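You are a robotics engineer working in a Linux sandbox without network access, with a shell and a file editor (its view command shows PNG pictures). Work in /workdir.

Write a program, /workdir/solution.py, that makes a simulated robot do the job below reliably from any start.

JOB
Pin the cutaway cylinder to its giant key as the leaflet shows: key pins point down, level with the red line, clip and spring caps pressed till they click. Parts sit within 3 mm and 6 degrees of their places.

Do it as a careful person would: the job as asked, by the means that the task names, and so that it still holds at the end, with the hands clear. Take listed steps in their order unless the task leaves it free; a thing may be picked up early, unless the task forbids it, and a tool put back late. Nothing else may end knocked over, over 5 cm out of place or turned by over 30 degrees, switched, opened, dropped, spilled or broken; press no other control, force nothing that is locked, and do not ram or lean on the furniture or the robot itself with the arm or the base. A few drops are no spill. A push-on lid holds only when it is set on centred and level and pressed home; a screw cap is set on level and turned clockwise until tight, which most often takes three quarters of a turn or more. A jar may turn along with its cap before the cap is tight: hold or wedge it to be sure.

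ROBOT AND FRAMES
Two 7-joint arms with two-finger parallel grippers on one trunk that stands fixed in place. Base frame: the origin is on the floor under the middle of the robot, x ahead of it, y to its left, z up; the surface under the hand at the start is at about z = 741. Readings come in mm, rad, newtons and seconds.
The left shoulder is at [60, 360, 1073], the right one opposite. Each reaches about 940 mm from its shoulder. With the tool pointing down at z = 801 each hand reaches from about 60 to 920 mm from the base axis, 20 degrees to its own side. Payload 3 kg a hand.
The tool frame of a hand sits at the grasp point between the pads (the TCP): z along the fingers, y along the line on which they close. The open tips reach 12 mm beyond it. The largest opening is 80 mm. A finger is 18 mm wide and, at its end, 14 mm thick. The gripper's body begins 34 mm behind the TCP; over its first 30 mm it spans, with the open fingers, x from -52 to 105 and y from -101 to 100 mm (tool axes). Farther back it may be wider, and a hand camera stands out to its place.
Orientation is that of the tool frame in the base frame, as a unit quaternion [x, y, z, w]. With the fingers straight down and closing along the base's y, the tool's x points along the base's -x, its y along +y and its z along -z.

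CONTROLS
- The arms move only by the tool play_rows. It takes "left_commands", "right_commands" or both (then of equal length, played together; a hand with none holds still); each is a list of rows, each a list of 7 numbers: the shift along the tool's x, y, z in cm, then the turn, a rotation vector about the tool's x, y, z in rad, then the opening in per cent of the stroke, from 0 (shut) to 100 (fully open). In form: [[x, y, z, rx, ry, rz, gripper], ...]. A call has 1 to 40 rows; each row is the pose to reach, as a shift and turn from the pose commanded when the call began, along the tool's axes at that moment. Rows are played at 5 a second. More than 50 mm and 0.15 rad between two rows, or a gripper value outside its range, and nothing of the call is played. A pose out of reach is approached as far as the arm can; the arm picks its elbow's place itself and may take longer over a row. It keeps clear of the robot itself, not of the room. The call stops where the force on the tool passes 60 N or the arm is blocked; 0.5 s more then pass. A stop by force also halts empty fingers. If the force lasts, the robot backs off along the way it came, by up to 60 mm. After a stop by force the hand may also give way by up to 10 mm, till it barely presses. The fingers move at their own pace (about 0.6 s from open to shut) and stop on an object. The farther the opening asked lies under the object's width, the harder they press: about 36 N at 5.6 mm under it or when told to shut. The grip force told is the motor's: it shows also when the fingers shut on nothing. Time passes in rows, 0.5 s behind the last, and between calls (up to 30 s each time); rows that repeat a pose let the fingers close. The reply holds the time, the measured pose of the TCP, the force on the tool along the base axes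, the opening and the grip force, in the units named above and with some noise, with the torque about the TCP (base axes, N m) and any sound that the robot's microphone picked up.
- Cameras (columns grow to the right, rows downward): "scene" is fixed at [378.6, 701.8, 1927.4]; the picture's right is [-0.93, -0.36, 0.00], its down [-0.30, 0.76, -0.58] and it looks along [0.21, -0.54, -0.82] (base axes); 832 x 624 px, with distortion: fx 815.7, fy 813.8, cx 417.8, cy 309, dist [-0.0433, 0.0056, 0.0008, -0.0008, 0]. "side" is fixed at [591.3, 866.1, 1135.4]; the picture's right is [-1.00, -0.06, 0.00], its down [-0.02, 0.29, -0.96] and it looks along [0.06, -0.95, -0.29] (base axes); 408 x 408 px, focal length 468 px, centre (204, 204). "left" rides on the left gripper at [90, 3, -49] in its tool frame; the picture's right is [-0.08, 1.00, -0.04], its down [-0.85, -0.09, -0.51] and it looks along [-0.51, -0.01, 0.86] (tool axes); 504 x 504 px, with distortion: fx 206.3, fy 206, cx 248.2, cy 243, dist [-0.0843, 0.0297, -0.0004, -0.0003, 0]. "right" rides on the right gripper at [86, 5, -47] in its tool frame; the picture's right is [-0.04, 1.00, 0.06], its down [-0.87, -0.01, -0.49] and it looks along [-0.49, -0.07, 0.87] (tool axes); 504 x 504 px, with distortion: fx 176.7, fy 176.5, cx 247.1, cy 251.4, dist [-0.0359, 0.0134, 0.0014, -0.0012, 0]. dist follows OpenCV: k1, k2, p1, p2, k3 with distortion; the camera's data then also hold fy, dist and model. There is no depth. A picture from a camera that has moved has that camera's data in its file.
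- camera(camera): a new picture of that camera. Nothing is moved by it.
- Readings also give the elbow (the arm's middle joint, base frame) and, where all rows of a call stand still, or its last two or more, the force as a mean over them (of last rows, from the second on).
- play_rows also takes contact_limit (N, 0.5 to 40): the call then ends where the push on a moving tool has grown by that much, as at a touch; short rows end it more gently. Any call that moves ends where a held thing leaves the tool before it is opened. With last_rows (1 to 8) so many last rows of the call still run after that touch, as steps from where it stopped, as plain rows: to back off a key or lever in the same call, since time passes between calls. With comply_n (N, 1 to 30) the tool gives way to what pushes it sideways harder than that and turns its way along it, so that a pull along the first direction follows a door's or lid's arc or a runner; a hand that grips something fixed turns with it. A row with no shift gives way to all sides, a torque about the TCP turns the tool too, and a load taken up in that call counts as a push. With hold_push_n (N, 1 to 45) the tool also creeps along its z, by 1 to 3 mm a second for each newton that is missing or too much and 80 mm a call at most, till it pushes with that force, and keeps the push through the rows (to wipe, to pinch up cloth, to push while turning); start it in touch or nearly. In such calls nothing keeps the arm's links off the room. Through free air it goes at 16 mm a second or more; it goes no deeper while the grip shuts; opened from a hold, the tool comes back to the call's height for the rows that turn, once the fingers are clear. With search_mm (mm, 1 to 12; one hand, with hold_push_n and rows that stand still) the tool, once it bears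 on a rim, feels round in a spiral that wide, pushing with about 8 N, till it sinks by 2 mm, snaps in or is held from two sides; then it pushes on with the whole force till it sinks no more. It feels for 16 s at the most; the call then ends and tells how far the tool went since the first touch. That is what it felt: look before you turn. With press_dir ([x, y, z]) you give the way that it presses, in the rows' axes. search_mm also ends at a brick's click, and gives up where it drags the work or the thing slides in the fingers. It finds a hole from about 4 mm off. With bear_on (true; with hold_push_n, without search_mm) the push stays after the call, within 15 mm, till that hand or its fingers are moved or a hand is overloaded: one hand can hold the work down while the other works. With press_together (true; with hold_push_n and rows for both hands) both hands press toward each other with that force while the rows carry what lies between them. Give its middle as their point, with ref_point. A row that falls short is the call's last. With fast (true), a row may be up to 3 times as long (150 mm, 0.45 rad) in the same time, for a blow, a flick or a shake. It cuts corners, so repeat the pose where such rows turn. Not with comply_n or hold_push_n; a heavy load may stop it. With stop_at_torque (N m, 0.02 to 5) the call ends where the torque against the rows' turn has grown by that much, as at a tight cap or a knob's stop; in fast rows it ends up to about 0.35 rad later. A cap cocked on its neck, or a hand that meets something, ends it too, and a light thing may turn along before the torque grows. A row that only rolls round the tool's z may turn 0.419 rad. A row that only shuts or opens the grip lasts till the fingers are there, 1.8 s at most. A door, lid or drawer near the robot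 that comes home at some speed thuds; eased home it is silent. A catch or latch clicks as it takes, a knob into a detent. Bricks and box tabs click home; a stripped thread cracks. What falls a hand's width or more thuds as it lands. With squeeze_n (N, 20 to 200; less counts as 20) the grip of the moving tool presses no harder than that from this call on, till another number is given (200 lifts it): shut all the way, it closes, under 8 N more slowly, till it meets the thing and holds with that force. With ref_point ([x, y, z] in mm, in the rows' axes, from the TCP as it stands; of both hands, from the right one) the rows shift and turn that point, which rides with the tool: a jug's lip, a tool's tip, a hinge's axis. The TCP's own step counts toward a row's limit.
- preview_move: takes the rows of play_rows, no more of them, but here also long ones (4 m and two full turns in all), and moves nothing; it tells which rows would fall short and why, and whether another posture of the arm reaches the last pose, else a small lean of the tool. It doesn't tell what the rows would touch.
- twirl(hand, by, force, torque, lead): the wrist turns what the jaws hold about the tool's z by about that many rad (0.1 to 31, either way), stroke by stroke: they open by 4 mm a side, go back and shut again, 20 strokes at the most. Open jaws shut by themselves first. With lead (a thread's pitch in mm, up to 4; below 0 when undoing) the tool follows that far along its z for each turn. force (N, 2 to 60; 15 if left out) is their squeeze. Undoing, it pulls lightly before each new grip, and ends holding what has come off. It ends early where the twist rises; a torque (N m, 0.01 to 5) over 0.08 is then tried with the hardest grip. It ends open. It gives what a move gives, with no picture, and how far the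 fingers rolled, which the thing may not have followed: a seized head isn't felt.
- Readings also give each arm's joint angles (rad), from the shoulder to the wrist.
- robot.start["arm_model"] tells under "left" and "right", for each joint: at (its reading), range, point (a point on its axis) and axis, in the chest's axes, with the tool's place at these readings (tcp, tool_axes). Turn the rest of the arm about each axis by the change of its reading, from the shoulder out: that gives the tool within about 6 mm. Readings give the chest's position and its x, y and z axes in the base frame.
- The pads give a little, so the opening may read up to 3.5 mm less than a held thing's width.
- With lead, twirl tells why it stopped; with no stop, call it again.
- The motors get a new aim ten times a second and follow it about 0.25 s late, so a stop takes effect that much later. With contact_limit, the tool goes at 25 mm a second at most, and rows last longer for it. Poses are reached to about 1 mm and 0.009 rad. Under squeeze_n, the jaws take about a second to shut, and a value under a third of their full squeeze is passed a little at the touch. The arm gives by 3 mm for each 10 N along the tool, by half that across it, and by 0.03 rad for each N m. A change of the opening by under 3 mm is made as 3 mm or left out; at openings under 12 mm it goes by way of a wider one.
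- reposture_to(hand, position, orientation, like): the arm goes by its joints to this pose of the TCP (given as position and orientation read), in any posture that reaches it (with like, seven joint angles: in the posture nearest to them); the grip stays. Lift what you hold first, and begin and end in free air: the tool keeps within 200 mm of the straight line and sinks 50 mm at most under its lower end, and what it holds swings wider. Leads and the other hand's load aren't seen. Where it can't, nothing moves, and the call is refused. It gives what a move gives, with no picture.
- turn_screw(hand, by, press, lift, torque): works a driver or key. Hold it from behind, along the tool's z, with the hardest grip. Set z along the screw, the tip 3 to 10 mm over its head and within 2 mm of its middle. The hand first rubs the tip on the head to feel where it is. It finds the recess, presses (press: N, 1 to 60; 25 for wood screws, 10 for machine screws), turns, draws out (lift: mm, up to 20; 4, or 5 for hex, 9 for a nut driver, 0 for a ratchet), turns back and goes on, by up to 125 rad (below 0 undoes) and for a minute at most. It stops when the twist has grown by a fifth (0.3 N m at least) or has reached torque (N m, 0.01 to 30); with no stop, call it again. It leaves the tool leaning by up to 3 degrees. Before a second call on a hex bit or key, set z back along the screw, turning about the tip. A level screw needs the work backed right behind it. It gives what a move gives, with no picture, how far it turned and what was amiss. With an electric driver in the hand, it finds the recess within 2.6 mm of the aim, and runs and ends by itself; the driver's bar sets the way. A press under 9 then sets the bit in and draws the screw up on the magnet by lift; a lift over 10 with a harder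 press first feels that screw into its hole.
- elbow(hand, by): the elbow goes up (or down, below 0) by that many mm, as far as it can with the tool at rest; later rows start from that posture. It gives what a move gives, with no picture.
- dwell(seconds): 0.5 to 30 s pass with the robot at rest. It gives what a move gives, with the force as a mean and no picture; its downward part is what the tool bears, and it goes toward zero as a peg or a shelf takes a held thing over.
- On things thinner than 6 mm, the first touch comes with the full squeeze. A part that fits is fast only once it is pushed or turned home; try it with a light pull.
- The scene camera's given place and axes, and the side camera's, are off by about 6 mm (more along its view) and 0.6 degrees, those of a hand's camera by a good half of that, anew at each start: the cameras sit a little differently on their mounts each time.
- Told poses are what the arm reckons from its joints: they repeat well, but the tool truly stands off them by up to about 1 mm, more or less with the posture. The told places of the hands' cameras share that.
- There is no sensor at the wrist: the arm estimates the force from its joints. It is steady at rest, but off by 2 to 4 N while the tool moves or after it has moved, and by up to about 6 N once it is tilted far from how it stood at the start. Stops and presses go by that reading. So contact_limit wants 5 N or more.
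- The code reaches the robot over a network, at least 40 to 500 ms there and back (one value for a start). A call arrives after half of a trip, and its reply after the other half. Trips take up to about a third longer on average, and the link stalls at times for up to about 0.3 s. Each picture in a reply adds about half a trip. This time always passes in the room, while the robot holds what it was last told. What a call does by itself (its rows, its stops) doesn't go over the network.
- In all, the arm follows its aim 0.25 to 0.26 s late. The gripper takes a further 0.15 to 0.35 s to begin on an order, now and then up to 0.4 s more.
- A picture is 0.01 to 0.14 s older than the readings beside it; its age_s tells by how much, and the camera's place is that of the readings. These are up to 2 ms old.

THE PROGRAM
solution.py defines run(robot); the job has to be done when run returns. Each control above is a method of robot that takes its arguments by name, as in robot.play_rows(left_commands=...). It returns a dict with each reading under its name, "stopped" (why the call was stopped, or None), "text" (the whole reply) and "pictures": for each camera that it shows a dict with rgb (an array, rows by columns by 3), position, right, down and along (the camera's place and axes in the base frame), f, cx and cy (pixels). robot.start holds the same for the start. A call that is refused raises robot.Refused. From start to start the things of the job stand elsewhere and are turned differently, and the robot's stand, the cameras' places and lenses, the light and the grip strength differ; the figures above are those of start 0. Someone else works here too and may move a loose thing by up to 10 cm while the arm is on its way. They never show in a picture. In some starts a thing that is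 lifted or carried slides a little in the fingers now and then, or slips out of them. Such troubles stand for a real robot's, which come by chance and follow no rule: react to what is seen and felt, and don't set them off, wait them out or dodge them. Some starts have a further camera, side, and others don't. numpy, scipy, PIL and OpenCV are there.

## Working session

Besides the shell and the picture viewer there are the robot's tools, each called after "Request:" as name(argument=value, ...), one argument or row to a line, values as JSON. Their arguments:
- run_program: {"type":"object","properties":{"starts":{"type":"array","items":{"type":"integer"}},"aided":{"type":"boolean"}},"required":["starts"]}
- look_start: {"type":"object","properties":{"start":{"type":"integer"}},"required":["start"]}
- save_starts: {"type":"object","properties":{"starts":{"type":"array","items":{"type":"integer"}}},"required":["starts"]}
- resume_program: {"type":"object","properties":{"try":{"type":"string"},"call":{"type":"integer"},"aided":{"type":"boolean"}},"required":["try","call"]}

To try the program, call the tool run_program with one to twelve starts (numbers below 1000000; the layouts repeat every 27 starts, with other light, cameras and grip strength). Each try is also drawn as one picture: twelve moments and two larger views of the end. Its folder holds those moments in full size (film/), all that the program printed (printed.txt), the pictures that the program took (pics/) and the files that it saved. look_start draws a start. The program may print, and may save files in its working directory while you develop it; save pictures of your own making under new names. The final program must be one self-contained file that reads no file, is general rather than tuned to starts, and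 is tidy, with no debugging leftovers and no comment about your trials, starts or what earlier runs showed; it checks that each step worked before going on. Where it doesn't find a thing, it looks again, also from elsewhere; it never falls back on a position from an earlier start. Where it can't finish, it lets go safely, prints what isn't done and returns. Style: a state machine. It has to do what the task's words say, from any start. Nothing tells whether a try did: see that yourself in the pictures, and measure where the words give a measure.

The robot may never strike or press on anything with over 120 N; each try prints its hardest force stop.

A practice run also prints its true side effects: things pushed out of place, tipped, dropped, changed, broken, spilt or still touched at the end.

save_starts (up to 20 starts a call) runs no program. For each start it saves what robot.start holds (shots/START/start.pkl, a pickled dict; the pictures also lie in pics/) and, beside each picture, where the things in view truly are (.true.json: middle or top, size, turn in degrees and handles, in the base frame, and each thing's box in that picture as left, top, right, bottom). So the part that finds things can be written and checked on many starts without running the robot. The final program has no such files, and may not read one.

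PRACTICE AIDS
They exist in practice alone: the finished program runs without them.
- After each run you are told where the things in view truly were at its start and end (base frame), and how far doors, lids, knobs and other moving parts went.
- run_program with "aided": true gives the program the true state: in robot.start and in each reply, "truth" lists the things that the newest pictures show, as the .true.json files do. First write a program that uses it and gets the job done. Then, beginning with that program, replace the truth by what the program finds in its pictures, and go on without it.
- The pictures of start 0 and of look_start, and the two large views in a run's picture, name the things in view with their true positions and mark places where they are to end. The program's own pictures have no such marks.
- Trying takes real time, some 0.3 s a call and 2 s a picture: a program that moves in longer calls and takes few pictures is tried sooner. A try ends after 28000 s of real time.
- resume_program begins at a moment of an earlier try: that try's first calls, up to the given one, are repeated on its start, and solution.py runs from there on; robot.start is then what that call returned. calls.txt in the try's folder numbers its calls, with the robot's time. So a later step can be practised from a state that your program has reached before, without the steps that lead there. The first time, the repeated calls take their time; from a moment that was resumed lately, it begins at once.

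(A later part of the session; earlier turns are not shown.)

```bash
cd /workdir && cat src/40_bench.py src/60_job.py
```

```text
# ---------------------------------------------------------------- the bench

class Bench:
    """The two arms, the cylinder as each of them sees it, and what stands around it."""

    def __init__(self, robot):
        self.robot = robot
        readings = dict(robot.start)
        self.left, self.right = Arm(robot, "left", readings), Arm(robot, "right", readings)
        self.arms = {"left": self.left, "right": self.right}
        self.housing, self.first_overview = {}, {}
        self.fixtures, self.parts = [], []

    def other(self, arm):
        return self.right if arm is self.left else self.left

    def look(self, arm):
        picture = self.robot.camera(camera=arm.side)["pictures"][arm.side]
        return View(picture, arm.mount, {a.side: (a.p, a.R, a.width) for a in self.arms.values()})

    def look_from(self, arm, place, yaw, lean):
        """Takes a picture with the open hand at a pose given in the cylinder's frame."""
        H = self.housing[arm]
        R = attitude(H.yaw + yaw, lean)
        arm.opening = 80
        arm.move((arm.within_reach(H.p + H.R @ place, R), R))
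        return self.look(arm)

    def way(self, arm, p, R, load=None):
        """Up, across just above the cylinder, and down to the pose."""
        points = hand_bulk(80) if load is None else np.vstack([hand_bulk(80), load.placed(load.shape.skin(4))])
        hang = -min((points @ axes[2]).min() for axes in (arm.aim_R, R))
        height = max(self.housing[arm].at(z=TOP + CAP_HEAD + 10)[2] + hang, p[2])
        if np.linalg.norm((p - arm.aim)[:2]) < 6 and np.linalg.norm(rotvec(R.T @ arm.aim_R)) < 0.06:
            height = max(arm.aim[2], p[2])
        return np.r_[arm.aim[:2], max(height, arm.aim[2])], (np.r_[p[:2], height], R), p

    def travel(self, arm, p, R, load=None):
        up, across, down = self.way(arm, p, R, load)
        arm.move(up, across, step=28)
        if not arm.move(down, step=5, contact_limit=14):
            arm.move(across, step=10)
            raise Blocked

    def rise(self, arm):
        """Draws the hand back along its fingers till it is above everything."""
        fingers = arm.aim_R[:, 2]
        arm.move(arm.aim + fingers * max(960 - arm.aim[2], 0) / fingers[2])

    def park(self, arm):
        place, R = np.array([560.0, arm.sign * 360, 990]), attitude(0, 15)
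        if np.linalg.norm(arm.p - place) > 10:
            self.rise(arm)
            arm.move((place, R), step=40)
            arm.unwind(place, R)

    def find_housing(self, arm):
        for place, yaw in (((640, 20, 990), 0), ((600, 120, 1020), -20), ((600, -80, 1020), 20)):
            arm.move((np.multiply(place, (1, arm.sign, 1)), attitude(arm.sign * yaw, 10)))
            self.housing[arm] = H = Body(housing_shape(), [750, 0, 741])
            shifts, turns = grid(span(120, 3), span(180, 3), span(12, 12)), [turn(Z, a) for a in span(16, 4)]
            if note("housing", search([self.look(arm)], H, shifts, turns, most=100)) > 0.4 and self.calibrate(arm):
                return True
        return False

    def calibrate(self, arm):
        """Fits the cylinder and the camera's mount together, to five views and the finger pads."""
        k, H = arm.sign, self.housing[arm]
        views = [self.look_from(arm, (x, k * y, z), -k * yaw, lean) for x, y, z, yaw, lean in (
            (-25, 20, 185, -20, 12), (-65, 0, 135, 0, 35), (-20, -25, 180, 15, 12),
            (-5, 70, 180, 50, 8), (-10, 135, 135, 75, 25))]
        mean = View({**views[-1].picture, "rgb": np.mean([v.picture["rgb"] for v in views], 0)}, arm.mount, {})
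        pads = Body(hand_shape(arm.width), arm.p, arm.R)
        arm.mount[:] = 0
        search([mean], pads, grid(span(10, 1), span(10, 1), span(10, 1)))
        arm.mount[:3], pads.p = (arm.p - pads.p) @ mean.axes, arm.p
        search(views, H, grid(span(16, 2), span(10, 2), span(16, 2)), [turn(Z, a) for a in span(4.5, 1.5)],
               blur=2.0, most=120)
        fit([*views, mean], {H: (10, 10, 10, 0, 0, 3, 0.04), pads: (0,) * 6}, reaches=(6, 4, 3, 2, 1.5, 1.5),
            calibrate=True, only={mean: [pads], **{v: [H] for v in views}})
        note("calib", (H.p, H.yaw, H.scale, H.support, pads.support, arm.mount[:3]))
        return H.support > 0.55 and pads.support > 0.5 and abs(H.scale - 1) < 0.1

    def find_rack(self, arm, x, y, height):
        """Looks for a rack round that place; gives it, the views, and how like each kind its five parts are."""
        H = self.housing[arm]
        for back, up, side, wide in ((18, 100, 35, 10), (-10, 125, 55, 40), (-20, 150, 25, 110)):
            views = [self.look_from(arm, (x + back, y + k * side, up), -k * 12, 12 if x < 50 else 18)
                     for k in (arm.sign, -arm.sign)]
            rack = Body(rack_shape(height), H.p + H.R @ [x, y, height * H.scale], H.R, H.scale)
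            search(views, rack, grid(span(wide, 1), span(wide, 1), [0]), [turn(Z, a) for a in span(wide / 10, 1)])
            shifts, bodies = grid(span(4, 0.5), span(6, 0.5), [0]), {}
            for slot, kind in itertools.product(range(5), LENGTH):
                top = rack.at(0, (slot - 2) * RACK_PITCH, RACK_FLOOR - height + LENGTH[kind])
                bodies[slot, kind] = Body(pin_shape(kind), top, rack.R, rack.scale)
            scores = np.array([matches(views, b, shifts, [rack]) for b in bodies.values()])
            shift = shifts[scores.reshape(5, len(LENGTH), -1).max(1).sum(0).argmax()]
            face = grid(span(3, 1.5), span(3, 1.5), [0, -2]) + rack.R @ shift
            likeness = (scores[:, abs(shifts - shift).max(1) < 1.6].max(1)
                        - [2 * off_colour(views, b.p + face, kind) for (_, kind), b in bodies.items()]).reshape(5, -1)
            if np.median(note("rack", likeness.max(1))) > 0.33:
                rack.p = rack.p + rack.R @ shift
                return rack, views, likeness
        return None

    def overview(self, arm):
        self.park(self.other(arm))
        self.park(arm)
        return [self.look_from(arm, (x, arm.sign * y, 230), arm.sign * yaw, 0)
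                for x, y, yaw in ((70, 210, -90), (-60, 40, 0), (-60, 270, 0))]

    def changes(self, arm, part):
        """Places where something coloured like the part has turned up, each with how clearly it has."""
        relief = part.relief(arm, leaflet=400)
        points = relief.frame.placed(grid(np.arange(-225, 260, 3), span(560, 3), [0]))
        points += np.outer(7 - relief.room(points), Z)
        explained = [part.first, *(b for q in self.parts if q.done for b in (q.first, q.body))]
        explained = np.vstack([body.placed(body.shape.skin(2)) for body in explained])
        total, count = np.zeros((2, len(points)))
        for view, earlier in zip(self.overview(arm), self.first_overview[arm]):
            open_to_doubt = np.ones(view.valid.shape, np.float32)
            open_to_doubt[view.pixel(*view.project(explained).T)] = 0
            signs = (0.1 + view.change(earlier)) * (0.15 + view.likeness(part.kind))
            signs = cv2.GaussianBlur(signs * cv2.erode(open_to_doubt, None, iterations=2), (0, 0), 3)
            seen = view.sees(points, relief.bodies)
            total += seen * np.sqrt(view.read(signs, points))
            count += seen
        scores = total / (count + 0.7)
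        for _ in range(4):
            best = scores.argmax()
            if scores[best] > 0.3:
                yield points[best], scores[best]
            scores[np.linalg.norm(points - points[best], axis=1) < 25] = 0


# ---------------------------------------------------------------- the job

# The racks' places in the kit, where each is looked for first: hand, x, y and height.
RACKS = (("left", -60, 248, 18), ("left", 25, 248, 14.6), ("right", 85, -271.5, 21.8))

# For each state, the next one when it has worked and when it has not. A slip leads to "review".
STATES = {
    "survey": ("choose", "survey"),
    "choose": ("locate", "stop"),
    "locate": ("pick", "seek"),
    "pick": ("align", "seek"),
    "align": ("insert", "lay_down"),
    "insert": ("press", "align"),
    "press": ("check", "seek"),
    "check": ("choose", "seek"),
    "review": ("press", "seek"),
    "seek": ("plan", "stop"),
    "plan": ("pick", "gather"),
    "gather": ("lay_down", "seek"),
    "lay_down": ("seek", "lay_down"),
}
MOST_VISITS = 8


class Job:
    def __init__(self, robot):
        self.bench, self.refused = Bench(robot), robot.Refused
        self.part = self.key = None
        self.visits = Counter()

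    def survey(self):
        """Finds the cylinder and the racks, and tells the fifteen pins and caps apart."""
        bench, racks = self.bench, []
        for arm in (bench.right, bench.left):
            bench.park(bench.other(arm))
            if not bench.find_housing(arm):
                return False
            for side, *place in RACKS:
                if side == arm.side:
                    found = bench.find_rack(arm, *place)
                    if found is None:
                        return False
                    racks.append((arm, place[2], *found))
            bench.first_overview[arm] = bench.overview(arm)
        wanted = [*KEY_PINS, *["driver", "cap"] * 5]
        likeness = np.vstack([rack[-1] for rack in racks])[:, [list(LENGTH).index(kind) for kind in wanted]]
        kinds = np.array(wanted)[linear_sum_assignment(-likeness)[1]].reshape(-1, 5).tolist()
        pins = []
        for (arm, height, rack, views, _), row in zip(racks, kinds):
            filled = Body(Shape(1.5), rack.p, rack.R, rack.scale)
            tops = [np.array([0, (i - 2) * RACK_PITCH, RACK_FLOOR - height + LENGTH[k]]) for i, k in enumerate(row)]
            for kind, top in zip(row, tops):
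                filled.shape.pin(kind, top)
            fit(views, {filled: (2, 2, 0.3, 0, 0, 0.5)}, [rack])
            rack.p, rack.R = filled.p, filled.R
            note("rack", (row, filled.support, bench.housing[arm].local(rack.p), rack.yaw - bench.housing[arm].yaw))
            bench.fixtures.append(rack)
            for kind, top in zip(row, tops):
                body = Body(pin_shape(kind), rack.at(*top), rack.R, rack.scale)
                pins.append((Cap if kind == "cap" else Pin)(bench, kind, arm, body, rack))
        self.key = Key(bench)
        bench.parts = [Clip(bench), self.key, *sorted(pins, key=lambda pin: {"driver": 1, "cap": 2}.get(pin.kind, 0))]
        return True

    def choose(self):
        """Takes the next part in the leaflet's order; False once all are in."""
        if self.part:
            self.part.done = True
        self.visits.clear()
        self.part = part = next((part for part in self.bench.parts if not part.done), None)
        if isinstance(part, Pin):
            if part.kind in KEY_PINS:
                part.bore = BORES[self.key.cuts.index(part.kind)]
            else:
                taken = [other.bore for other in self.bench.parts if other.kind == part.kind]
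                part.bore = max((y for y in BORES if y not in taken), key=lambda y: y * part.arm.sign)
        return part is not None

    def step(self, state):
        """Carries out a state and gives the next one."""
        worked, failed = STATES[state]
        if state == "seek" and self.part.arm.holding:
            return "lay_down"
        action = getattr(self if state in ("survey", "choose") else self.part, state)
        try:
            return worked if note_state(self, state, action) else failed
        except (Blocked, self.refused):
            return failed
        except Slipped:
            return "review"

    def run(self):
        state = "survey"
        while state != "stop" and self.visits[state] < MOST_VISITS:
            self.visits[state] += 1
            state = self.step(state)
        self.finish()

    def finish(self):
        """Lets go of what is still held, takes the hands clear, and reports."""
        if self.part and self.part.arm.holding:
            self.step("lay_down")
        for arm in sorted(self.bench.arms.values(), key=lambda arm: arm.p[0]):
            with suppress(Blocked, Slipped, self.refused):
                self.bench.park(arm)
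        missing = [part.name for part in self.bench.parts if not part.done]
        if not self.bench.parts:
            print("Nothing is done: the cylinder and its racks were not found.")
        elif missing:
            print("Not done: " + ", ".join(missing) + ".")
        else:
            print("All done.")
```

```bash
cd /workdir && sed -n 1,300p src/50_parts.py
```

```text
# ---------------------------------------------------------------- the parts

# body is the part with its axes turned as the fingers will hold it.
Grip = namedtuple("Grip", "p R opening widths body merit", defaults=[0.0])
Find = namedtuple("Find", "score arm body")


class Part:
    """A part of the kit. Its methods named in STATES are the steps of its fitting; each tells whether it worked."""

    slide = 9

    def __init__(self, bench, kind, name, arm, body):
        self.bench, self.kind, self.name, self.arm, self.body = bench, kind, name, arm, body
        self.first = body.moved()
        self.grip = self.held = None
        self.misses, self.found_at, self.done = [], [], False

    @property
    def H(self):
        return self.bench.housing[self.arm]

    @property
    def watcher(self):
        return self.bench.other(self.arm)

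    def relief(self, arm, leaflet):
        """What stands round the part; the leaflet is behind the racks, and no nearer than x = leaflet."""
        others = [part.body for part in self.bench.parts if part is not self]
        return Relief(self.bench.housing[arm], [*self.bench.fixtures, *others], max(leaflet, 138))

    def seek(self):
        """Looks closely where the part last was, then wherever the table's pictures have changed."""
        finds, changes = [], [self.bench.changes(arm, self) for arm in (self.arm, self.watcher)]
        for place, clearness in itertools.chain([(self.body.middle, 0.5)], *changes):
            find = self.inspect(place)
            if find.score > 0.33 and np.linalg.norm((find.body.middle - place)[:2]) > 20:
                find = self.inspect(find.body.middle)
            tried = sum(np.linalg.norm(earlier - find.body.middle) < 4 for earlier in self.found_at)
            finds.append(find._replace(score=find.score + 0.2 * (clearness - 0.5) - 0.04 * tried))
            if finds[-1].score > 0.54:
                break
        best = max(finds, key=lambda find: find.score)
        _, self.arm, self.body = best
        self.found_at.append(self.body.middle)
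        return best.score > 0.42

    def inspect(self, place):
        """Looks at the place from three sides with the nearer hand, and fits the part there."""
        bench = self.bench
        x, y, _ = self.H.local(place)
        arm = self.arm if y * self.arm.sign > -70 else self.watcher
        bench.park(bench.other(arm))
        bench.park(arm)
        relief, poses, views = self.relief(arm, x + 15), [], []
        outward = np.cross(unit((place - arm.shoulder) * [1, 1, 0]), Z)
        for heading in range(-150, 61, 30):
            for lean in range(0, 31, 6):
                R = turn(outward, lean) @ attitude(arm.sign * heading, 0)
                p = place + R @ [-25, 0, -50]
                p = p + Z * max(0, 15 - relief.room(arm.bulk(p, R, 80)).min())
                if arm.can_reach(p, R):
                    sight = np.linspace(place + 4 * Z, p + R @ [88, 4, -48], 40)[3:]
                    poses.append((relief.room(sight).min() > 0, p, R))
                    break
        poses = [pose for pose in poses if pose[0]] or poses
        for i in sorted({0, len(poses) // 2, len(poses) - 1} if poses else ()):
            with suppress(Blocked):
                arm.opening = 80
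                bench.travel(arm, *poses[i][1:])
                views.append(bench.look(arm))
        body = self.body.moved()
        score = recognise(views, body, self.kind, place, relief) if len(views) > 1 else 0.0
        note("inspect", (self.H.local(place), len(views), score, self.H.local(body.middle), body.R[:, 2] @ self.H.R))
        return Find(score, arm, body)

    def choose_grip(self, grips):
        """Takes the best grip that the arm can get to, shunning those that have failed."""
        def merit(grip):
            return grip.merit - 3 * sum(np.linalg.norm(rotvec(grip.R.T @ miss.R)) < 0.3
                                        and np.linalg.norm(grip.p - miss.p) < 15 for miss in self.misses)

        grips = sorted(grips, key=merit, reverse=True)
        while grips:
            self.grip = grip = grips[0]
            note("grip", (len(grips), self.H.local(grip.p), self.arm.heading(grip.R) - self.H.yaw, np.degrees(np.arcsin(-grip.R[2, 0])), grip.opening, grip.merit))
            if self.arm.can_follow(*self.bench.way(self.arm, grip.p, grip.R)):
                return True
            grips = [other for other in grips if np.linalg.norm(rotvec(other.R.T @ grip.R)) > 0.04]
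        return False

    def plan(self):
        """Chooses a grip from which the part can go straight to its place."""
        arm, grips = self.arm, []
        relief = self.relief(arm, self.H.local(self.body.p)[0] + 15)
        for body, p, R, lean, least_contact in self.holds():
            if R[2, 2] > -0.63 or not arm.can_reach(p, R):
                continue
            for spare, margin in ((11, 4), (6, 0)):
                opening = self.thickness + spare
                raised = p + Z * max(0, 0.3 - relief.room(arm.bulk(p, R, opening + margin)).min())
                line = (body.placed(np.outer(np.arange(*self.grip_length, 0.25), Z)) - raised) @ R
                contact = 0.25 * np.sum(on_pad(line) > 0)
                if contact >= least_contact:
                    merit = min(contact, 10) + margin / 2 - 0.12 * lean - 0.01 * abs(arm.heading(R) - self.H.yaw)
                    grips.append(Grip(raised, R, opening, (self.thickness,) * 2, body, merit))
        return self.choose_grip(grips)

    def gather(self):
        """Takes hold of the part in whatever way there is room for, to lay it down in the open."""
        arm, body, grips = self.arm, self.body, []
        middle, axis = body.middle, body.R[:, 2]
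        relief, skin = self.relief(arm, self.H.local(middle)[0] + 15), body.placed(body.shape.skin(1)) - middle
        _, column, count = np.unique(np.rint(skin[:, :2] / 2), axis=0, return_inverse=True, return_counts=True)
        waist = middle + np.transpose([np.bincount(column.ravel(), values) / count for values in skin.T])
        for heading, ahead in itertools.product(bearing(axis) + np.arange(0, 360, 10), span(16, 4)):
            forward, side, _ = turn(Z, heading).T
            band = skin[abs(skin @ forward - ahead) < FINGER_HALF + 4] @ side
            if not len(band):
                continue
            skew = np.interp(abs(axis @ side), (0, 0.5, 0.7, 0.97, 1), (0, 1.2, 3, 3, 1.2))
            tip = middle + ahead * forward + (band.min() + band.max()) / 2 * side - 8 * Z
            for lean, spare in itertools.product((-52, -44, -36, -28, -15, 0, 12, 19, 23, 27, 31), (14, 7)):
                R, opening = attitude(heading, lean), min(np.ptp(band) + spare, 80)
                p = tip - R @ [FINGER_HALF * lean / 45, 0, FINGER_TIP]
                if not arm.can_reach(p, R, FULL_REACH):
                    continue
                p = p + Z * max(0, 0.3 - relief.room(arm.bulk(p, R, opening)).min())
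                depth = np.sort(on_pad((waist - p) @ R))[-16]
                if depth > 1:
                    merit = min(depth, 5) - skew - 0.02 * abs(lean) - 0.2 * abs(ahead) + spare / 6
                    grips.append(Grip(p, R, opening, (2 * PIN_R, opening - 4), body, merit))
        return self.choose_grip(grips) and self.pick()

    def pick(self):
        """Grips the part and lifts it; backs off open if it isn't there or doesn't come with a light pull."""
        arm, (p, R, opening, widths, self.body, _) = self.arm, self.grip
        self.misses.append(self.grip)
        arm.opening = opening
        self.bench.travel(arm, p + 25 * Z, R)
        arm.settle(p + 25 * Z, 0.8)
        if arm.move(p, step=4, contact_limit=12):
            arm.settle(p, 0.5, [Z])
            if arm.grip(*np.multiply(widths, self.body.scale)):
                self.held = Body(self.body.shape, (self.body.p - arm.p) @ R * [1, 0, 1], R.T @ self.body.R,
                                 self.body.scale, arm.side)
                if self.lift():
                    self.misses.pop()
                    return True
            arm.set_opening(opening)
        arm.move(p + 45 * Z, step=5, contact_limit=20)
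        return False

    def lift(self):
        return self.arm.move(self.grip.p + 38 * Z, step=5, contact_limit=15)

    def resting_pose(self):
        """The hand's pose for laying the part on the free table, turned so that its top can be gripped."""
        arm = self.arm
        axis = arm.aim_R @ self.held.R[:, 2]
        heading = arm.heading(turn(Z, -arm.sign * 165 - bearing(axis)) @ arm.aim_R)
        lean = np.degrees(np.arcsin(-arm.aim_R[2, 0]))
        if axis[2] < -0.75:
            lean = -45 if lean > -15 else 20
        R = attitude(arm.sign * np.clip(arm.sign * heading, -200, 60), lean)
        return self.H.at(-150, arm.sign * 20) - low_corner(R), R

    def lay_down(self):
        arm, (p, R) = self.arm, self.resting_pose()
        self.bench.park(self.watcher)
        self.bench.travel(arm, p + 60 * Z, R, self.held)
        arm.move(p, step=4, contact_limit=7)
        self.body = self.body.moved(arm.p + R @ self.held.p, R @ self.held.R)
        arm.set_opening(arm.width + 6)
        arm.set_opening(arm.width + 10)
        arm.move(arm.aim + 45 * Z, step=8)
        return True

    def gauge(self, place, yaw, lean):
        """Measures with both cameras how the part sits in the fingers, where it may have slid.

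        Gives the cylinder as these pictures show it, or None if they don't show the part.
        """
        placed = [part.body for part in self.bench.parts if part is not self]
        across = np.round(abs(self.held.R[1]))
        for aside in ((0, 0, 0), (-15, -20 * self.arm.sign, 15)):
            views = [self.bench.look_from(self.watcher, np.add(place, aside), yaw, lean), self.bench.look(self.arm)]
            views[0].slack = 1.5
            slid, fits = self.held.moved(), []
            search(views, slid, grid(*(span(self.slide * (1 - a), 1) for a in across)),
                   [turn(across, a) for a in span(15, 1.5)], [self.H])
            for held, shift, angle in ((self.held.moved(), 0.3, 0.3), (slid, 1.4, 2)):
                fits.append((held, self.H.moved()))
                freedom = (*(0.1 + shift * (1 - across)), *(0.05 + angle * across))
                fit(views, {held: freedom, fits[-1][1]: (0.4, 0.4, 0.4, 0, 0, 0.1)}, placed)
            held, H = fits[int(slid.support > fits[0][0].support + 0.1)]
            note("gauge", (fits[0][0].support, slid.support, self.H.local(H.p), self.held.local(held.p), np.degrees(rotvec(self.held.R.T @ held.R))))
            if held.support > 0.33:
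                self.held = held
                return H
        return None

    def review(self):
        """Tells whether the part left the fingers right over its place, so that it may be in."""
        return np.linalg.norm((self.arm.p + self.arm.R @ self.held.p - self.seat())[:2]) < 6

    def push_home(self, top, R):
        """Presses with the shut fingertips till the part clicks; top is where its top belongs."""
        arm, home = self.arm, top - low_corner(R)
        arm.opening = 0
        for _ in range(2):
            arm.move((np.r_[home[:2], arm.aim[2]], R), home + 14 * Z, step=15, rest=2)
            arm.move(home + 5 * Z, step=3, contact_limit=10)
            for _ in range(6):
                arm.move(arm.aim - 7 * Z + arm.force * [0.15, 0.15, 0], step=1, rest=2, touching=True)
                if (arm.clicked and arm.force[2] > 12) or arm.force[2] > 46 or arm.p[2] < home[2] - 4:
                    break
            proud = note("proud", (arm.p[2] - home[2], arm.force))[0]
            arm.move(home + 25 * Z, step=10)
            if arm.clicked and abs(proud) < 2.8:
                return True
        return False

    def press(self):
        return True


class Clip(Part):
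    HOME = (111, 220, 30.6)
    thickness, grip_length = 2 * CLIP_TAB, (CLIP_TOP - 14, CLIP_TOP)

    def __init__(self, bench):
        H = bench.housing[bench.left]
        super().__init__(bench, "clip", "clip", bench.left, Body(clip_shape(), H.p + H.R @ self.HOME, H.R, H.scale))
        self.holder = Body(holder_shape(), self.body.p, H.R, H.scale)
        bench.fixtures.append(self.holder)

    @property
    def in_holder(self):
        return np.linalg.norm(self.body.p - self.first.p) < 15 and np.trace(self.first.R.T @ self.body.R) > 2.9

    @property
    def by_faces(self):
        return abs(self.held.R[1, 1]) > 0.7

    def seat(self):
        return self.H.at(0, GROOVE_Y, AXIS)

    def locate(self):
        self.bench.park(self.watcher)
        self.bench.rise(self.arm)
        clip, poses = self.first.moved(), (((80, 190, 125), 10, 20), ((80, 255, 115), -50, 30))
        views = [self.bench.look_from(self.arm, *pose) for pose in poses]
        score = search(views, clip, grid(span(10, 1), span(10, 1), span(4, 1)),
                       [turn(Y, a) for a in span(8, 4)], [self.holder])
        fit(views, {clip: (3, 3, 3, 0.3, 2, 0.3)}, [self.holder])
        note("clip", (score, clip.support, self.H.local(clip.p)))
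        if score < 0.4 or clip.support < 0.45:
            return False
        self.body = clip
        return self.plan()

    def seek(self):
        return (self.in_holder and self.locate()) or super().seek()

    def plan(self):
        """In its holder the clip is taken by its faces, with the fingers too close to straddle the cheeks."""
        if not self.in_holder:
            return super().plan()
        R = attitude(self.body.yaw, 30)
        self.grip = Grip(self.first.moved(self.body.p).at(-8.2, 0, 22) - R @ FAR_CORNER, R, 14, (5.2, 5.2), self.body)
        return True

    def holds(self):
        """Grips across the tab's edges, with the fingers no farther through than its face."""
        for half_turn, lean in itertools.product((0, 180), range(21, 48, 2)):
            body = self.body.moved(R=self.body.R @ turn(Z, half_turn))
            R = body.R @ attitude(-90, lean)
            if self.arm is self.bench.left and abs(R[2, 1]) < 0.2:
                yield body, body.at(0, -3.4, CLIP_TOP - 7) - R @ FAR_CORNER, R, lean, 1.0

    def pose(self, y, height, yaw=0):
        R = turn(Z, yaw) @ self.H.R @ self.held.R.T
        return self.H.at(0, y, AXIS + height) - R @ self.held.p, R

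    def align(self):
        self.bench.travel(self.arm, *self.pose(GROOVE_Y, 112, -60 if self.by_faces else 30), self.held)
        seen = self.gauge((-120, GROOVE_Y - 65, 135), 30, 33)
        self.bench.park(self.watcher)
        return seen is not None

    def insert(self):
        arm = self.arm
        arm.clicked = False
        p, R = self.pose(GROOVE_Y, 0)
        if self.by_faces:
            # The inner finger has to pass in front of the cylinder's cut face.
            overlap = self.H.local(p + R @ FAR_CORNER)[0] - CUT_X + 1.5
```

```bash
cd /workdir && sed -n 300,570p src/50_parts.py; cat dev/t16.py; cat dev/mk.sh dev/hook.py dev/full.py dev/d1.py
```

```text
            overlap = self.H.local(p + R @ FAR_CORNER)[0] - CUT_X + 1.5
            self.held.p = self.held.p + max(0, overlap) * self.held.R @ X
        arm.move(self.pose(GROOVE_Y + 5, 112), self.pose(GROOVE_Y + 4, 70), step=15)
        for aside in (0.2, 0.9, -0.5, 1.6, -1.2, 2.3, -1.9):
            if not arm.move(self.pose(GROOVE_Y + 3, 50), self.pose(GROOVE_Y + aside, 46), step=5, contact_limit=10):
                continue
            arm.settle(self.pose(GROOVE_Y + aside, 46)[0], axes=[Y])
            arm.move(self.pose(GROOVE_Y + aside, 22), step=3, contact_limit=6)
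            if note("clip height", arm.p[2] - p[2]) < 32:
                arm.set_opening(arm.width + 12)
                arm.move(arm.aim - 40 * arm.R @ Z)
                return True
        arm.move(self.pose(GROOVE_Y + 5, 112), step=10)
        return False

    def press(self):
        R = attitude(self.H.yaw - 90, 15)
        home = self.H.at(0, END + 1.2, AXIS + CLIP_TOP) - R @ FAR_CORNER
        self.body = self.body.moved(self.seat(), self.H.R)
        self.arm.opening = 0
        self.arm.move((home + 42 * Z + 15 * self.H.R @ Y, R))
        return self.push_home(home + low_corner(R), R)

    def check(self):
        self.arm.move(self.arm.aim + 25 * self.H.R @ Y)
        view = self.bench.look_from(self.arm, (-15, 135, 125), -75, 22)
        fit([view], {self.body: (1, 0.1, 1, 0, 5, 0)}, [self.H])
        note("clip seat", (self.body.support, self.H.local(self.body.p), np.degrees(rotvec(self.H.R.T @ self.body.R))))
        return self.body.support > 0.35


class Key(Part):
    HOME = (-80, -314, 35.6)
    slide = 30

    def __init__(self, bench):
        H = bench.housing[bench.right]
        super().__init__(bench, "key", "key", bench.right, Body(key_shape(), H.p + H.R @ self.HOME, H.R, H.scale))
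        self.cradle = Body(cradle_shape(), self.body.p, H.R, H.scale)
        bench.fixtures.append(self.cradle)
        self.cuts = None

    def seat(self):
        return self.H.at(0, -END, KEYWAY_Z)

    def measure(self, views, freedom):
        """Fits the key near its supposed pose, and reads from its cuts which pin goes where."""
        key, others = self.body, [self.cradle, self.H]
        score = search(views, key, grid(span(10, 1), span(10, 1), span(4, 1)), others=others)
        fit(views, {key: (3, 3, 3, *freedom)}, others)
        note("key", (score, key.support, self.H.local(key.p), np.degrees(rotvec(self.H.R.T @ key.R))))
        if score < 0.3 or key.support < 0.45:
            return False
        if self.cuts is None:
            near = grid([0], span(1, 0.5), span(1, 0.5))
            scores = {cuts: matches(views, Body(key_shape(cuts, outline=False), key.p, key.R, key.scale), near).max()
                      for cuts in itertools.permutations(KEY_PINS)}
            self.cuts = max(scores, key=scores.get)
            note("cuts", (self.cuts, sorted(scores.values())[-2:]))
            key.shape = key_shape(self.cuts)
        return True

    def locate(self):
        self.bench.park(self.watcher)
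        poses = ((-75, -250, 130), 0, 8), ((-130, -250, 80), 0, 38), ((-90, -320, 110), 15, 15)
        if not self.measure([self.bench.look_from(self.arm, *pose) for pose in poses], (1, 0.3, 0.5)):
            return False
        self.cradle.p = self.first.p = self.body.p
        return self.plan()

    def seek(self):
        """Looks for the key standing in its cradle, on the table or in the keyway."""
        H, finds = self.H, []
        self.bench.park(self.watcher)
        self.bench.rise(self.arm)
        poses = ((-40, -230, 160), 0, 8), ((-110, -230, 120), 0, 30), ((-20, -320, 140), 60, 20)
        views = [self.bench.look_from(self.arm, *pose) for pose in poses]
        for (height, pitch), yaw in itertools.product(((self.HOME[2], 0), (25, -4), (KEYWAY_Z, 0)), span(16, 2)):
            key = self.body.moved(H.at(-40, -240, height), H.R @ turn(Z, yaw) @ turn(X, pitch))
            shifts = grid(span(120, 2.5), span(160, 4), [0]) @ H.R.T @ key.R
            finds.append(Find(search(views, key, shifts, blur=1.6, most=70), self.arm, key))
        self.body = max(finds, key=lambda find: find.score).body
        search(views, self.body, grid(*[span(8, 2)] * 3), [turn(Y, a) for a in span(40, 10)], [self.cradle, H])
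        return self.measure(views, (3, 5, 2))

    def plan(self):
        """The key is taken by its bow, above the cradle if it leans on that; the fingers set it upright."""
        key, pitch = self.body, np.degrees(self.body.R[2, 1])
        bow, R = key.at(0, -35, 4), attitude(key.yaw + 90, 30 + pitch)
        upright = turn(Z, key.yaw) @ turn(X, pitch)
        p = bow + Z * max(0, 1 - self.relief(self.arm, 0).room(self.arm.bulk(bow, R, 26)).min())
        self.grip = Grip(p, R, 26, (5, 5), key.moved(bow - upright @ key.local(bow), upright))
        return True

    def lift(self):
        return self.entered() or super().lift()

    def pose(self, depth, aside=0.0, up=0.0):
        R = self.H.R @ self.held.R.T
        return self.H.at(aside, depth - END - KEY_TIP, KEYWAY_Z + up) - R @ self.held.p, R

    def offset(self):
        """How far the key is aside of the keyway, into it, and above it."""
        return (self.arm.p - self.pose(0)[0]) @ self.H.R / self.H.scale

    def entered(self):
        aside, depth, up = self.offset()
        return depth > 5 and np.hypot(aside, up) < 10

    def align(self):
        if self.entered():
            return True
        aside, depth, _ = self.offset()
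        self.arm.move(self.pose(min(depth, -20), aside, 25), self.pose(-20, 0, 25), self.pose(-20, 0, 15), step=20)
        seen = self.gauge((-105, -100, 115), -22, 32)
        self.bench.park(self.watcher)
        return seen is not None

    def insert(self):
        arm = self.arm
        for aside in (0, 0.7, -0.7, 1.4, -1.4, 2.1, -2.1, 2.8, -2.8):
            if not self.entered():
                arm.move(self.pose(-5, aside), step=4)
                arm.settle(self.pose(-5, aside)[0], axes=(X, Z))
                arm.move(self.pose(9, aside), step=1.5, contact_limit=7)
        if not self.entered():
            return False
        for depth, limit in ((max(self.offset()[1], 70), 12), (KEY_TIP + 6, 12), (KEY_TIP + 6, 25), (KEY_TIP + 8, 40)):
            arm.move(self.pose(depth), step=5, contact_limit=limit)
            if note("key depth", self.offset()[1]) > KEY_TIP - limit / 7:
                return self.let_go()
        arm.move(self.pose(-20), step=8)
        return False

    def let_go(self):
        self.arm.set_opening(24)
        self.arm.move(self.arm.aim - 60 * self.arm.R @ Z, step=15)
        return True

    def resting_pose(self):
        R = self.first.R @ self.held.R.T
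        return self.first.at(z=-3) - R @ self.held.p, R

    def lay_down(self):
        return self.let_go() if self.entered() else super().lay_down()

    def check(self):
        view = self.bench.look_from(self.arm, (-60, -100, 135), 10, 25)
        self.body = key = self.body.moved(self.seat(), self.H.R)
        search([view], key, grid([0], np.arange(-12, 2, 0.5), span(1, 0.5)), others=[self.H])
        fit([view], {key: (0.1, 2, 1, 1, 0, 0)}, [self.H])
        note("key seat", (key.support, key.local(self.seat())))
        return key.support > 0.3 and key.local(self.seat())[1] < 2.5


class Pin(Part):
    """A key pin or a driver pin."""

    FEELERS = ((0, 0), (-1, 0), (1, 0), (0, -1), (0, 1), (-2, 0), (2, 0), (-1, 1), (1, -1), (1, 1), (-1, -1))
    thickness, finger_gap = 2 * PIN_R, 1.5

    def __init__(self, bench, kind, arm, body, rack):
        name = {"cap": "spring cap", "driver": "driver pin"}.get(kind, f"{kind} key pin")
        super().__init__(bench, kind, name, arm, body)
        self.rack, self.length, self.point = rack, LENGTH[kind], PIN_POINT * (kind in KEY_PINS)
        self.grip_length = (-CAP_HEAD if kind == "cap" else self.point - self.length, -0.5)
        self.bore = self.mouth = None

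    def seat(self):
        return self.H.at(0, self.bore, SHEAR + self.length * (self.kind == "driver"))

    def locate(self):
        self.bench.park(self.watcher)
        if not self.plan():
            return False
        self.arm.opening = 50
        self.bench.travel(self.arm, self.grip.p + 55 * Z, self.grip.R)
        near = grid(span(2, 0.5), span(2, 0.5), [0])
        return note("there", matches([self.bench.look(self.arm)], self.body, near, [self.rack]).max()) > 0.3

    def holds(self):
        """Grips across the top end, with every lean to the pin at which the hand reaches the bore."""
        arm, body = self.arm, self.body
        axis, upright = body.R[:, 2], body.R[2, 2] > 0.98
        if upright:
            yaws = (0, 13, -13, 35, 50, 60, 70, 90, -35, -60)
            bodies = [body.moved(R=turn(Z, self.H.yaw - arm.sign * yaw)) for yaw in yaws]
        else:
            side = unit(np.cross(Z, axis) + 1e-6 * Y)
            bodies = [body.moved(R=np.c_[np.cross(y, axis), y, axis]) for y in (side, -side)]
            if self.kind == "driver":
                bodies += [b.moved(b.at(z=-self.length), b.R @ turn(Y, 180)) for b in bodies]
        for body, lean in itertools.product(bodies, range(3, 48, 2)):
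            if arm.can_reach(self.H.at(0, self.bore, TOP + 12), attitude(self.H.yaw - arm.sign * 60, lean - 3)):
                depth = min(self.length - self.point - 11, 14, -self.grip_length[0]) + lean / 15
                p = body.p - body.R[:, 2] * (depth + low_corner(attitude(0, lean))[2])
                yield body, p, body.R @ attitude(0, lean), lean, 1.0 if upright else 4.0

    def pose(self, height, aside=(0, 0)):
        """The hand's pose that holds the part upright with its lower end this high over the bore."""
        steep = self.held.R[2, 2] < -0.8
        upright = turn(Z, self.H.yaw - self.arm.sign * (60 if steep else 52))
        R = upright @ self.held.R.T
        return self.mouth + upright @ [*aside, height] - R @ self.held.at(z=-self.length), R

    def watching(self):
        return (-104, self.bore - self.arm.sign * 60, 125), self.arm.sign * 30, 35

    def align(self):
        self.mouth = self.H.at(0, self.bore, TOP)
        self.bench.travel(self.arm, *self.pose(18), self.held)
        seen = self.gauge(*self.watching())
        if seen:
            self.mouth = seen.at(0, self.bore, TOP)
        return seen is not None and self.held.R[2, 2] < -0.55

    def insert(self):
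        arm = self.arm
        arm.clicked = False
        level, R = self.pose(0)
        deepest = self.mouth[2] + self.finger_gap - (level + low_corner(R))[2]
        entry = max(-5 - self.point, deepest)
        for aside in self.FEELERS:
            arm.move(self.pose(2, aside), step=5)
            arm.settle(self.pose(2, aside)[0])
            arm.move(self.pose(entry, aside), step=1.5, contact_limit=10)
            if note("entry", (aside, (arm.p - level) @ R @ self.held.R))[1][2] < entry + 2.2:
                arm.move(self.pose(deepest, aside), step=4, contact_limit=12)
                note("deep", (arm.p[2] - level[2], deepest))
                self.body = self.body.moved(self.mouth + 14 * Z, self.H.R)
                arm.set_opening(arm.width + 7)
                arm.move(arm.aim + 30 * Z, step=10)
                return True
        return False

    def check(self):
        """In the bore's slot, the pin's colour has to end at the height where its top belongs."""
        top = self.bench.housing[self.watcher].placed(self.H.local(self.seat()) / self.H.scale)
        patches = [top + grid([-6], y + span(1, 1), side * np.arange(3, 7.5)) @ self.H.R.T
                   for y, side in ((0, -1), (0, 1), (9, 1))]
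        # Brass tinges even an empty slot red and yellow.
        least = 0.21 if self.kind in ("red", "yellow") else 0.07
        place, yaw, lean = self.watching()
        for back in (0, 25):
            view = self.bench.look_from(self.watcher, place - back * X, yaw, lean)
            below, above, wall = (np.median(view.colours(patch), 0) for patch in patches)
            if note("colour", (below - above) / wall @ unit(np.subtract(TINT[self.kind], 1 / 3)) - least) > 0:
                self.body = self.body.moved(self.seat(), self.H.R)
                return True
        return False


class Cap(Pin):
    thickness, finger_gap = 2 * CAP_R, 5.5

    def seat(self):
        return self.H.at(0, self.bore, TOP + CAP_HEAD)

    def press(self):
        for lean in range(5, 40):
            R = attitude(self.H.yaw - self.arm.sign * 60, lean)
            if self.arm.can_reach(self.seat() - low_corner(R) - 30 * Z, R):
                break
        return self.push_home(self.seat(), R)

    def check(self):
        self.body = self.body.moved(self.seat(), self.H.R)
        view = self.bench.look_from(self.watcher, *self.watching())
        return note("cap seat", matches([view], self.body, grid(*[span(2.5, 0.5)] * 3), [self.H]).max()) > 0.15
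exec(open("/workdir/dev/t11.py").read().rsplit("if __"+"name",1)[0])
from scipy.optimize import differential_evolution
def study(run,shot):
    b,q,S=restore(run,shot); arm=q.arm; H=q.H; body=q.body
    mid=body.middle; axis=body.R[:,2]; print(run,q.kind,arm.side,H.local(mid),axis@H.R)
    skin=body.placed(body.shape.skin(1))-mid
    _,column,count=np.unique(np.rint(skin[:,:2]/2),axis=0,return_inverse=True,return_counts=True)
    waist=mid+np.transpose([np.bincount(column.ravel(),v)/count for v in skin.T])
    def ev(x,relief,show=False):
        heading,ahead,lean,aside,roll=x
        forward,side,_=turn(Z,heading).T
        band=skin[abs(skin@forward-ahead)<FINGER_HALF+4]@side
        if not len(band): return 200
        tip=mid+ahead*forward+((band.min()+band.max())/2+aside)*side-8*Z
        R=attitude(heading,lean)@turn(X,roll); op=min(np.ptp(band)+7+2*abs(aside),80); p=tip-R@[FINGER_HALF*lean/45,0,FINGER_TIP]
        pen=max(0,arm.stretch(p,R)-715)+(0 if arm.can_reach(p,R,2000) else 100)
        B=arm.bulk(p,R,op); r=relief.room(B); w=(B[r.argmin()]-p)@R; p=p+Z*max(0,.3-r.min())
        d=np.sort(on_pad((waist-p)@R))[-16]
        if show: print('   ',show,f'depth {d:.1f} pen {pen:.0f}',np.round(x),f'skew {abs(axis@side):.2f}',w.round(),H.local(B[r.argmin()]).round())
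        return pen-d
    for name,leaf,a,ro in (('plain',0,.01,.01),('noleaf',400,.01,.01),('aside',0,28,.01),('all',400,28,10)):
        relief=q.relief(arm,max(leaf,H.local(mid)[0]+15))
        r=min((differential_evolution(ev,[(h,h+120),(-18,18),(-55,33),(-a,a),(-ro,ro)],args=(relief,),maxiter=25,popsize=12,polish=False,seed=1) for h in (-180,-60,60)),key=lambda r:r.fun); ev(r.x,relief,name)
C=[('025_start17',45),('025_start17',204),('025_start20',45),('025_start18',209),('022_start9',62),('022_start8',93),('025_start18',82),('025_start16',262)]
for c in C[int(sys.argv[1])::2]: study(*c)
cd /workdir; cat src/*.py dev/hook.py dev/$1.py > solution.py; python3 dev/lint.py


import pickle
np.set_printoptions(precision=2, suppress=True, linewidth=200, legacy='1.25')
SHOTS = []
JOB = []
CALLS = [0]
STATE = ['']
TRUTH = [None]
def note_text(r):
    print('  preview', r['text'].split('\n')[0][:150]); CALLS[0] += 1; return r
def _fmt(v):
    if isinstance(v, (tuple, list)): return ' '.join(_fmt(x) for x in v)
    if isinstance(v, (float, np.floating)): return f'{v:.2f}'
    if isinstance(v, np.ndarray): return '[' + ' '.join(f'{x:.2f}' for x in v.ravel()) + ']'
    return str(v)
def note(label, value):
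    print(label, _fmt(value))
    if label == 'inspect' and TRUTH[0]:
        q = JOB[0].part; T = [t for s in SHOTS[-3:] for t in s['truth'] if t['name'] == {'key': 'giant key'}.get(q.name, q.name)]
        if T:
            t = min(T, key=lambda t: np.linalg.norm(q.H.local(t['centre']) - value[3])); print('true', _fmt(q.H.local(t['centre'])), t['tilt'])
    return value
def note_state(job, state, action):
    JOB[:] = [job]
    if state == 'locate': print('=====', job.part.name, job.part.arm.side, getattr(job.part, 'bore', ''), 'call', CALLS[0], 'shot', len(SHOTS))
    if state in ('seek', 'gather', 'lay_down', 'review'): print('STATE', state, 'call', CALLS[0], 'shot', len(SHOTS))
    STATE[0] = state
    try: r = action()
    except Exception as e:
        print(type(e).__name__.upper(), state, e, 'call', CALLS[0]); raise
    if not r and state != 'choose': print('FAILED', state, 'call', CALLS[0], 'shot', len(SHOTS))
    return r
_look = Bench.look
def _look2(self, arm):
    import sys
    v = _look(self, arm); CALLS[0] += 1
    f = sys._getframe(1); names = []
    while f and len(names) < 3:
        names.append(f.f_code.co_name); f = f.f_back
    part = JOB[0].part if JOB else None
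    info = None
    if part is not None:
        info = dict(name=part.name, kind=getattr(part, 'kind', part.name), side=part.arm.side, bore=getattr(part, 'bore', None), body=(part.body.p.copy(), part.body.R.copy()),
                    held=part.held and (part.held.p.copy(), part.held.R.copy()))
    SHOTS.append({**v.picture, 'cam': arm.side, 'tools': v.tools, 'mount': arm.mount.copy(), 'tag': '/'.join(names), 'part': info,
                  'parts': [(getattr(q, 'kind', q.name), q.body.p.copy(), q.body.R.copy()) for q in self.parts if q is not part],
                  'fix': [(b.p.copy(), b.R.copy()) for b in self.fixtures], 'truth': TRUTH[0], 'H': {a.side: (h.p.copy(), h.R.copy(), h.scale) for a, h in self.housing.items()}})
    print('  shot', len(SHOTS) - 1, arm.side)
    return v
Bench.look = _look2
_play = Arm.play
def _play2(self, poses, **o):
    goal = poses[-1]
    try:
        return _play(self, poses, **o)
    finally:
        r = self.readings; CALLS[0] += (len(poses) + 23) // 24
        extra = [l for l in r['text'].split('\n') if not l.startswith(('left_', 'right_', 'chest', 'clock', 'left joints', 'right joints', 'truth', 'stops so far'))]
        extra = [l.replace("the force on the tool changed by as much as was asked; the commanded pose now lies on the row's line, as far along as the tool got", 'TOUCH') for l in extra]
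        H = JOB[0].bench.housing.get(self) if JOB else None; loc = (self.p - H.p) @ H.R if H else self.p
        print(f"  [{r['clock']}] {self.side[0]} at", _fmt(loc), 'err', _fmt(self.p - goal[0]), _fmt(np.degrees(rotvec(self.R @ goal[1].T))), 'f', self.force, 'w', self.width, o.get('contact_limit', ''), *extra)
        odd = [l for l in extra if 'TOUCH' not in l and l != 'heard: snap']
        if odd or (not o and np.linalg.norm(self.p - goal[0]) > 3): print('ODD', self.side, _fmt(loc), _fmt(self.p - goal[0]), *odd)
Arm.play = _play2
def run(robot):
    import contextlib
    class Wrap:
        def __getattr__(self, k, r=robot): return getattr(r, k)
        def camera(self, r=robot, **k):
            x = r.camera(**k); TRUTH[0] = x.get('truth'); return x
    robot = Wrap()
    try:
        with open('log.txt', 'w', buffering=1) as f, contextlib.redirect_stdout(f):
            main(robot)
    finally:
        pickle.dump(SHOTS, open('shots.pkl', 'wb'))
def main(robot):
    Job(robot).run()
CHANCE={'pin':.7,'key':0,'clip':0}; LAST=None
def main(robot):
    rng=np.random.default_rng(int(abs(robot.start['pictures']['scene']['rgb'].sum())))
    job=Job(robot); dropped=set(); play=Arm.play
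    def play3(self,poses,**o):
        q=job.part
        if self.holding and STATE[0]=='align' and not o and q not in dropped:
            dropped.add(q)
            if rng.random()<CHANCE.get(q.kind,CHANCE['pin']):
                k=rng.integers(0,min(len(poses)-2,26)); seg=poses[:k+3]; cmd=self.rows(seg+seg[-1:]*7)
                for r in list(cmd.values())[0][k:k+4]: r[6]=(self.width+18)/.8
                self.readings.update(robot.play_rows(**cmd)); CALLS[0]+=1
                self.aim,self.aim_R=seg[-1]; self.holding=False
                print('DROP at',_fmt(q.H.local(poses[k][0]))); raise Slipped
        return play(self,poses,**o)
    Arm.play=play3
    state='survey'; broken=set()
    while True:
        job.visits[state]+=1
        nxt=job.step(state)
        if state=='choose':
            if nxt=='stop': break
            if getattr(job.part,'bore',None) in broken: nxt='choose'
            if LAST and isinstance(job.part,LAST): break
        elif nxt=='stop' or job.visits[nxt]>=4:
            print('DROP GIVEUP',job.part.name); broken.add(getattr(job.part,'bore',1))
            if job.part.arm.holding: job.step('lay_down')
            if job.part.kind=='key': break
            nxt='choose'
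        state=nxt
    job.finish()
```

```bash
cd /workdir && cat dev/ed.py; cat dev/t11.py; cat dev/t6.py
```

```text
def sub(f,a,b):
    s=open(f).read(); assert s.count(a)==1,(f,a,s.count(a)); open(f,'w').write(s.replace(a,b))
def cut(f,a,b,new):
    s=open(f).read(); assert s.count(a)==1,(f,a,s.count(a)); i=s.index(a); j=s.index(b,i+1) if b else len(s); open(f,'w').write(s[:i]+new+s[j:])
HEAD,SH,VI,AR,BE,PA,JO='src/00_head.py','src/10_shapes.py','src/20_vision.py','src/30_arm.py','src/40_bench.py','src/50_parts.py','src/60_job.py'
exec(open('/workdir/dev/t6.py').read().split("if __name__")[0])
Part.pick=lambda self:True
def restore(run,i):
    S=load(run); p=S[i]; b=bench_for(int(run.split('start')[1])%27); q=p['part']
    for a in b.arms.values(): b.housing[a]=mkH(p,a.side)
    H=b.housing[b.arms[q['side']]]; b.parts=[]
    for k,pp,R in p['parts']:
        o=Part(b,k,k,b.left,Body(shape_of(k),pp,R,H.scale)); b.parts.append(o)
    k=q['kind']; body=Body(shape_of(k),*q['body'],H.scale)
    if k=='clip': me=Clip(b); me.body=body
    elif k=='key': me=Key(b); me.body=body
    else: me=(Cap if k=='cap' else Pin)(b,k,b.arms[q['side']],body,None); me.bore=q['bore']
    b.parts.append(me); return b,me,S
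if __name__=='__main__':
    b,q,S=restore(sys.argv[1],int(sys.argv[2])); arm=q.arm; H=q.H
    mid=q.body.middle; print(H.local(mid),mid)
    rel=q.relief(arm,125); rel2=q.relief(arm,400)
    for heading in arm.sign*np.arange(-225,90,22):
        row=f'{heading:5}'
        for lean in (-50,-40,-28,-15,0,12,20,26):
            R=attitude(heading,lean); p=mid-3*Z-R@[FINGER_HALF*np.clip(lean/30,-1,1),0,FINGER_TIP]
            B=arm.bulk(p,R,24); r=rel.room(B); w=(B[r.argmin()]-p)@R
            row+=f' |{arm.stretch(p,R):4.0f}{r.min():4.0f}{rel2.room(B).min():4.0f} {w[0]:4.0f}{w[1]:5.0f}'
        print(row)
exec(open('/workdir/dev/drops.py').read())
note=lambda l,v:v
Arm.can_follow=lambda self,*w:True
def bench_for(st):
    class Rb: start=pickle.load(open(f'/workdir/shots/{st}/start.pkl','rb'))
    b=Bench(Rb); T=truth(st); key=[t for t in T if t['name']=='giant key'][0]
    sc=key['size'][0]/199.6; R=turn(Z,key['yaw']+90); o=np.array(key['centre'])-R@[-80,-314+44*sc,35.6*sc]
    for a in b.arms.values(): b.housing[a]=Body(housing_shape(),o,R,sc)
    rng=np.random.default_rng(st); kinds=rng.permutation([*KEY_PINS,*['driver','cap']*5]).reshape(3,5)
    for (side,x,y,h),row in zip(RACKS,kinds):
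        rack=Body(rack_shape(h),o+R@[x,y,h*sc],R,sc); b.fixtures.append(rack)
        for i,k in enumerate(row):
            b.parts.append((Cap if k=='cap' else Pin)(b,k,b.arms[side],Body(pin_shape(k),rack.at(0,(i-2)*RACK_PITCH,RACK_FLOOR-h+LENGTH[k]),R,sc),rack))
    c,k=Clip(b),Key(b); b.parts+=[c,k]
    for q in (c,k): q.body=q.body.moved(q.seat())
    return b
def desc(q): g=q.grip; return f"{q.arm.heading(g.R)-q.H.yaw:.0f}/{np.degrees(np.arcsin(-g.R[2,0])):.0f}"
if __name__=='__main__':
  for st in range(27):
    b=bench_for(st); o=[]; t=time.time()
    for q in b.parts[:15]:
        q.bore=-50*q.arm.sign
        o.append(desc(q)+f"/{(q.body.p-q.grip.p-low_corner(q.grip.R))[2]:.0f}"+'*'*(q.grip.opening<q.thickness+8) if q.plan() else 'NONE')
    print(st,int(b.housing[b.left].p[0]),' '.join(o))
  print(time.time()-t)
```

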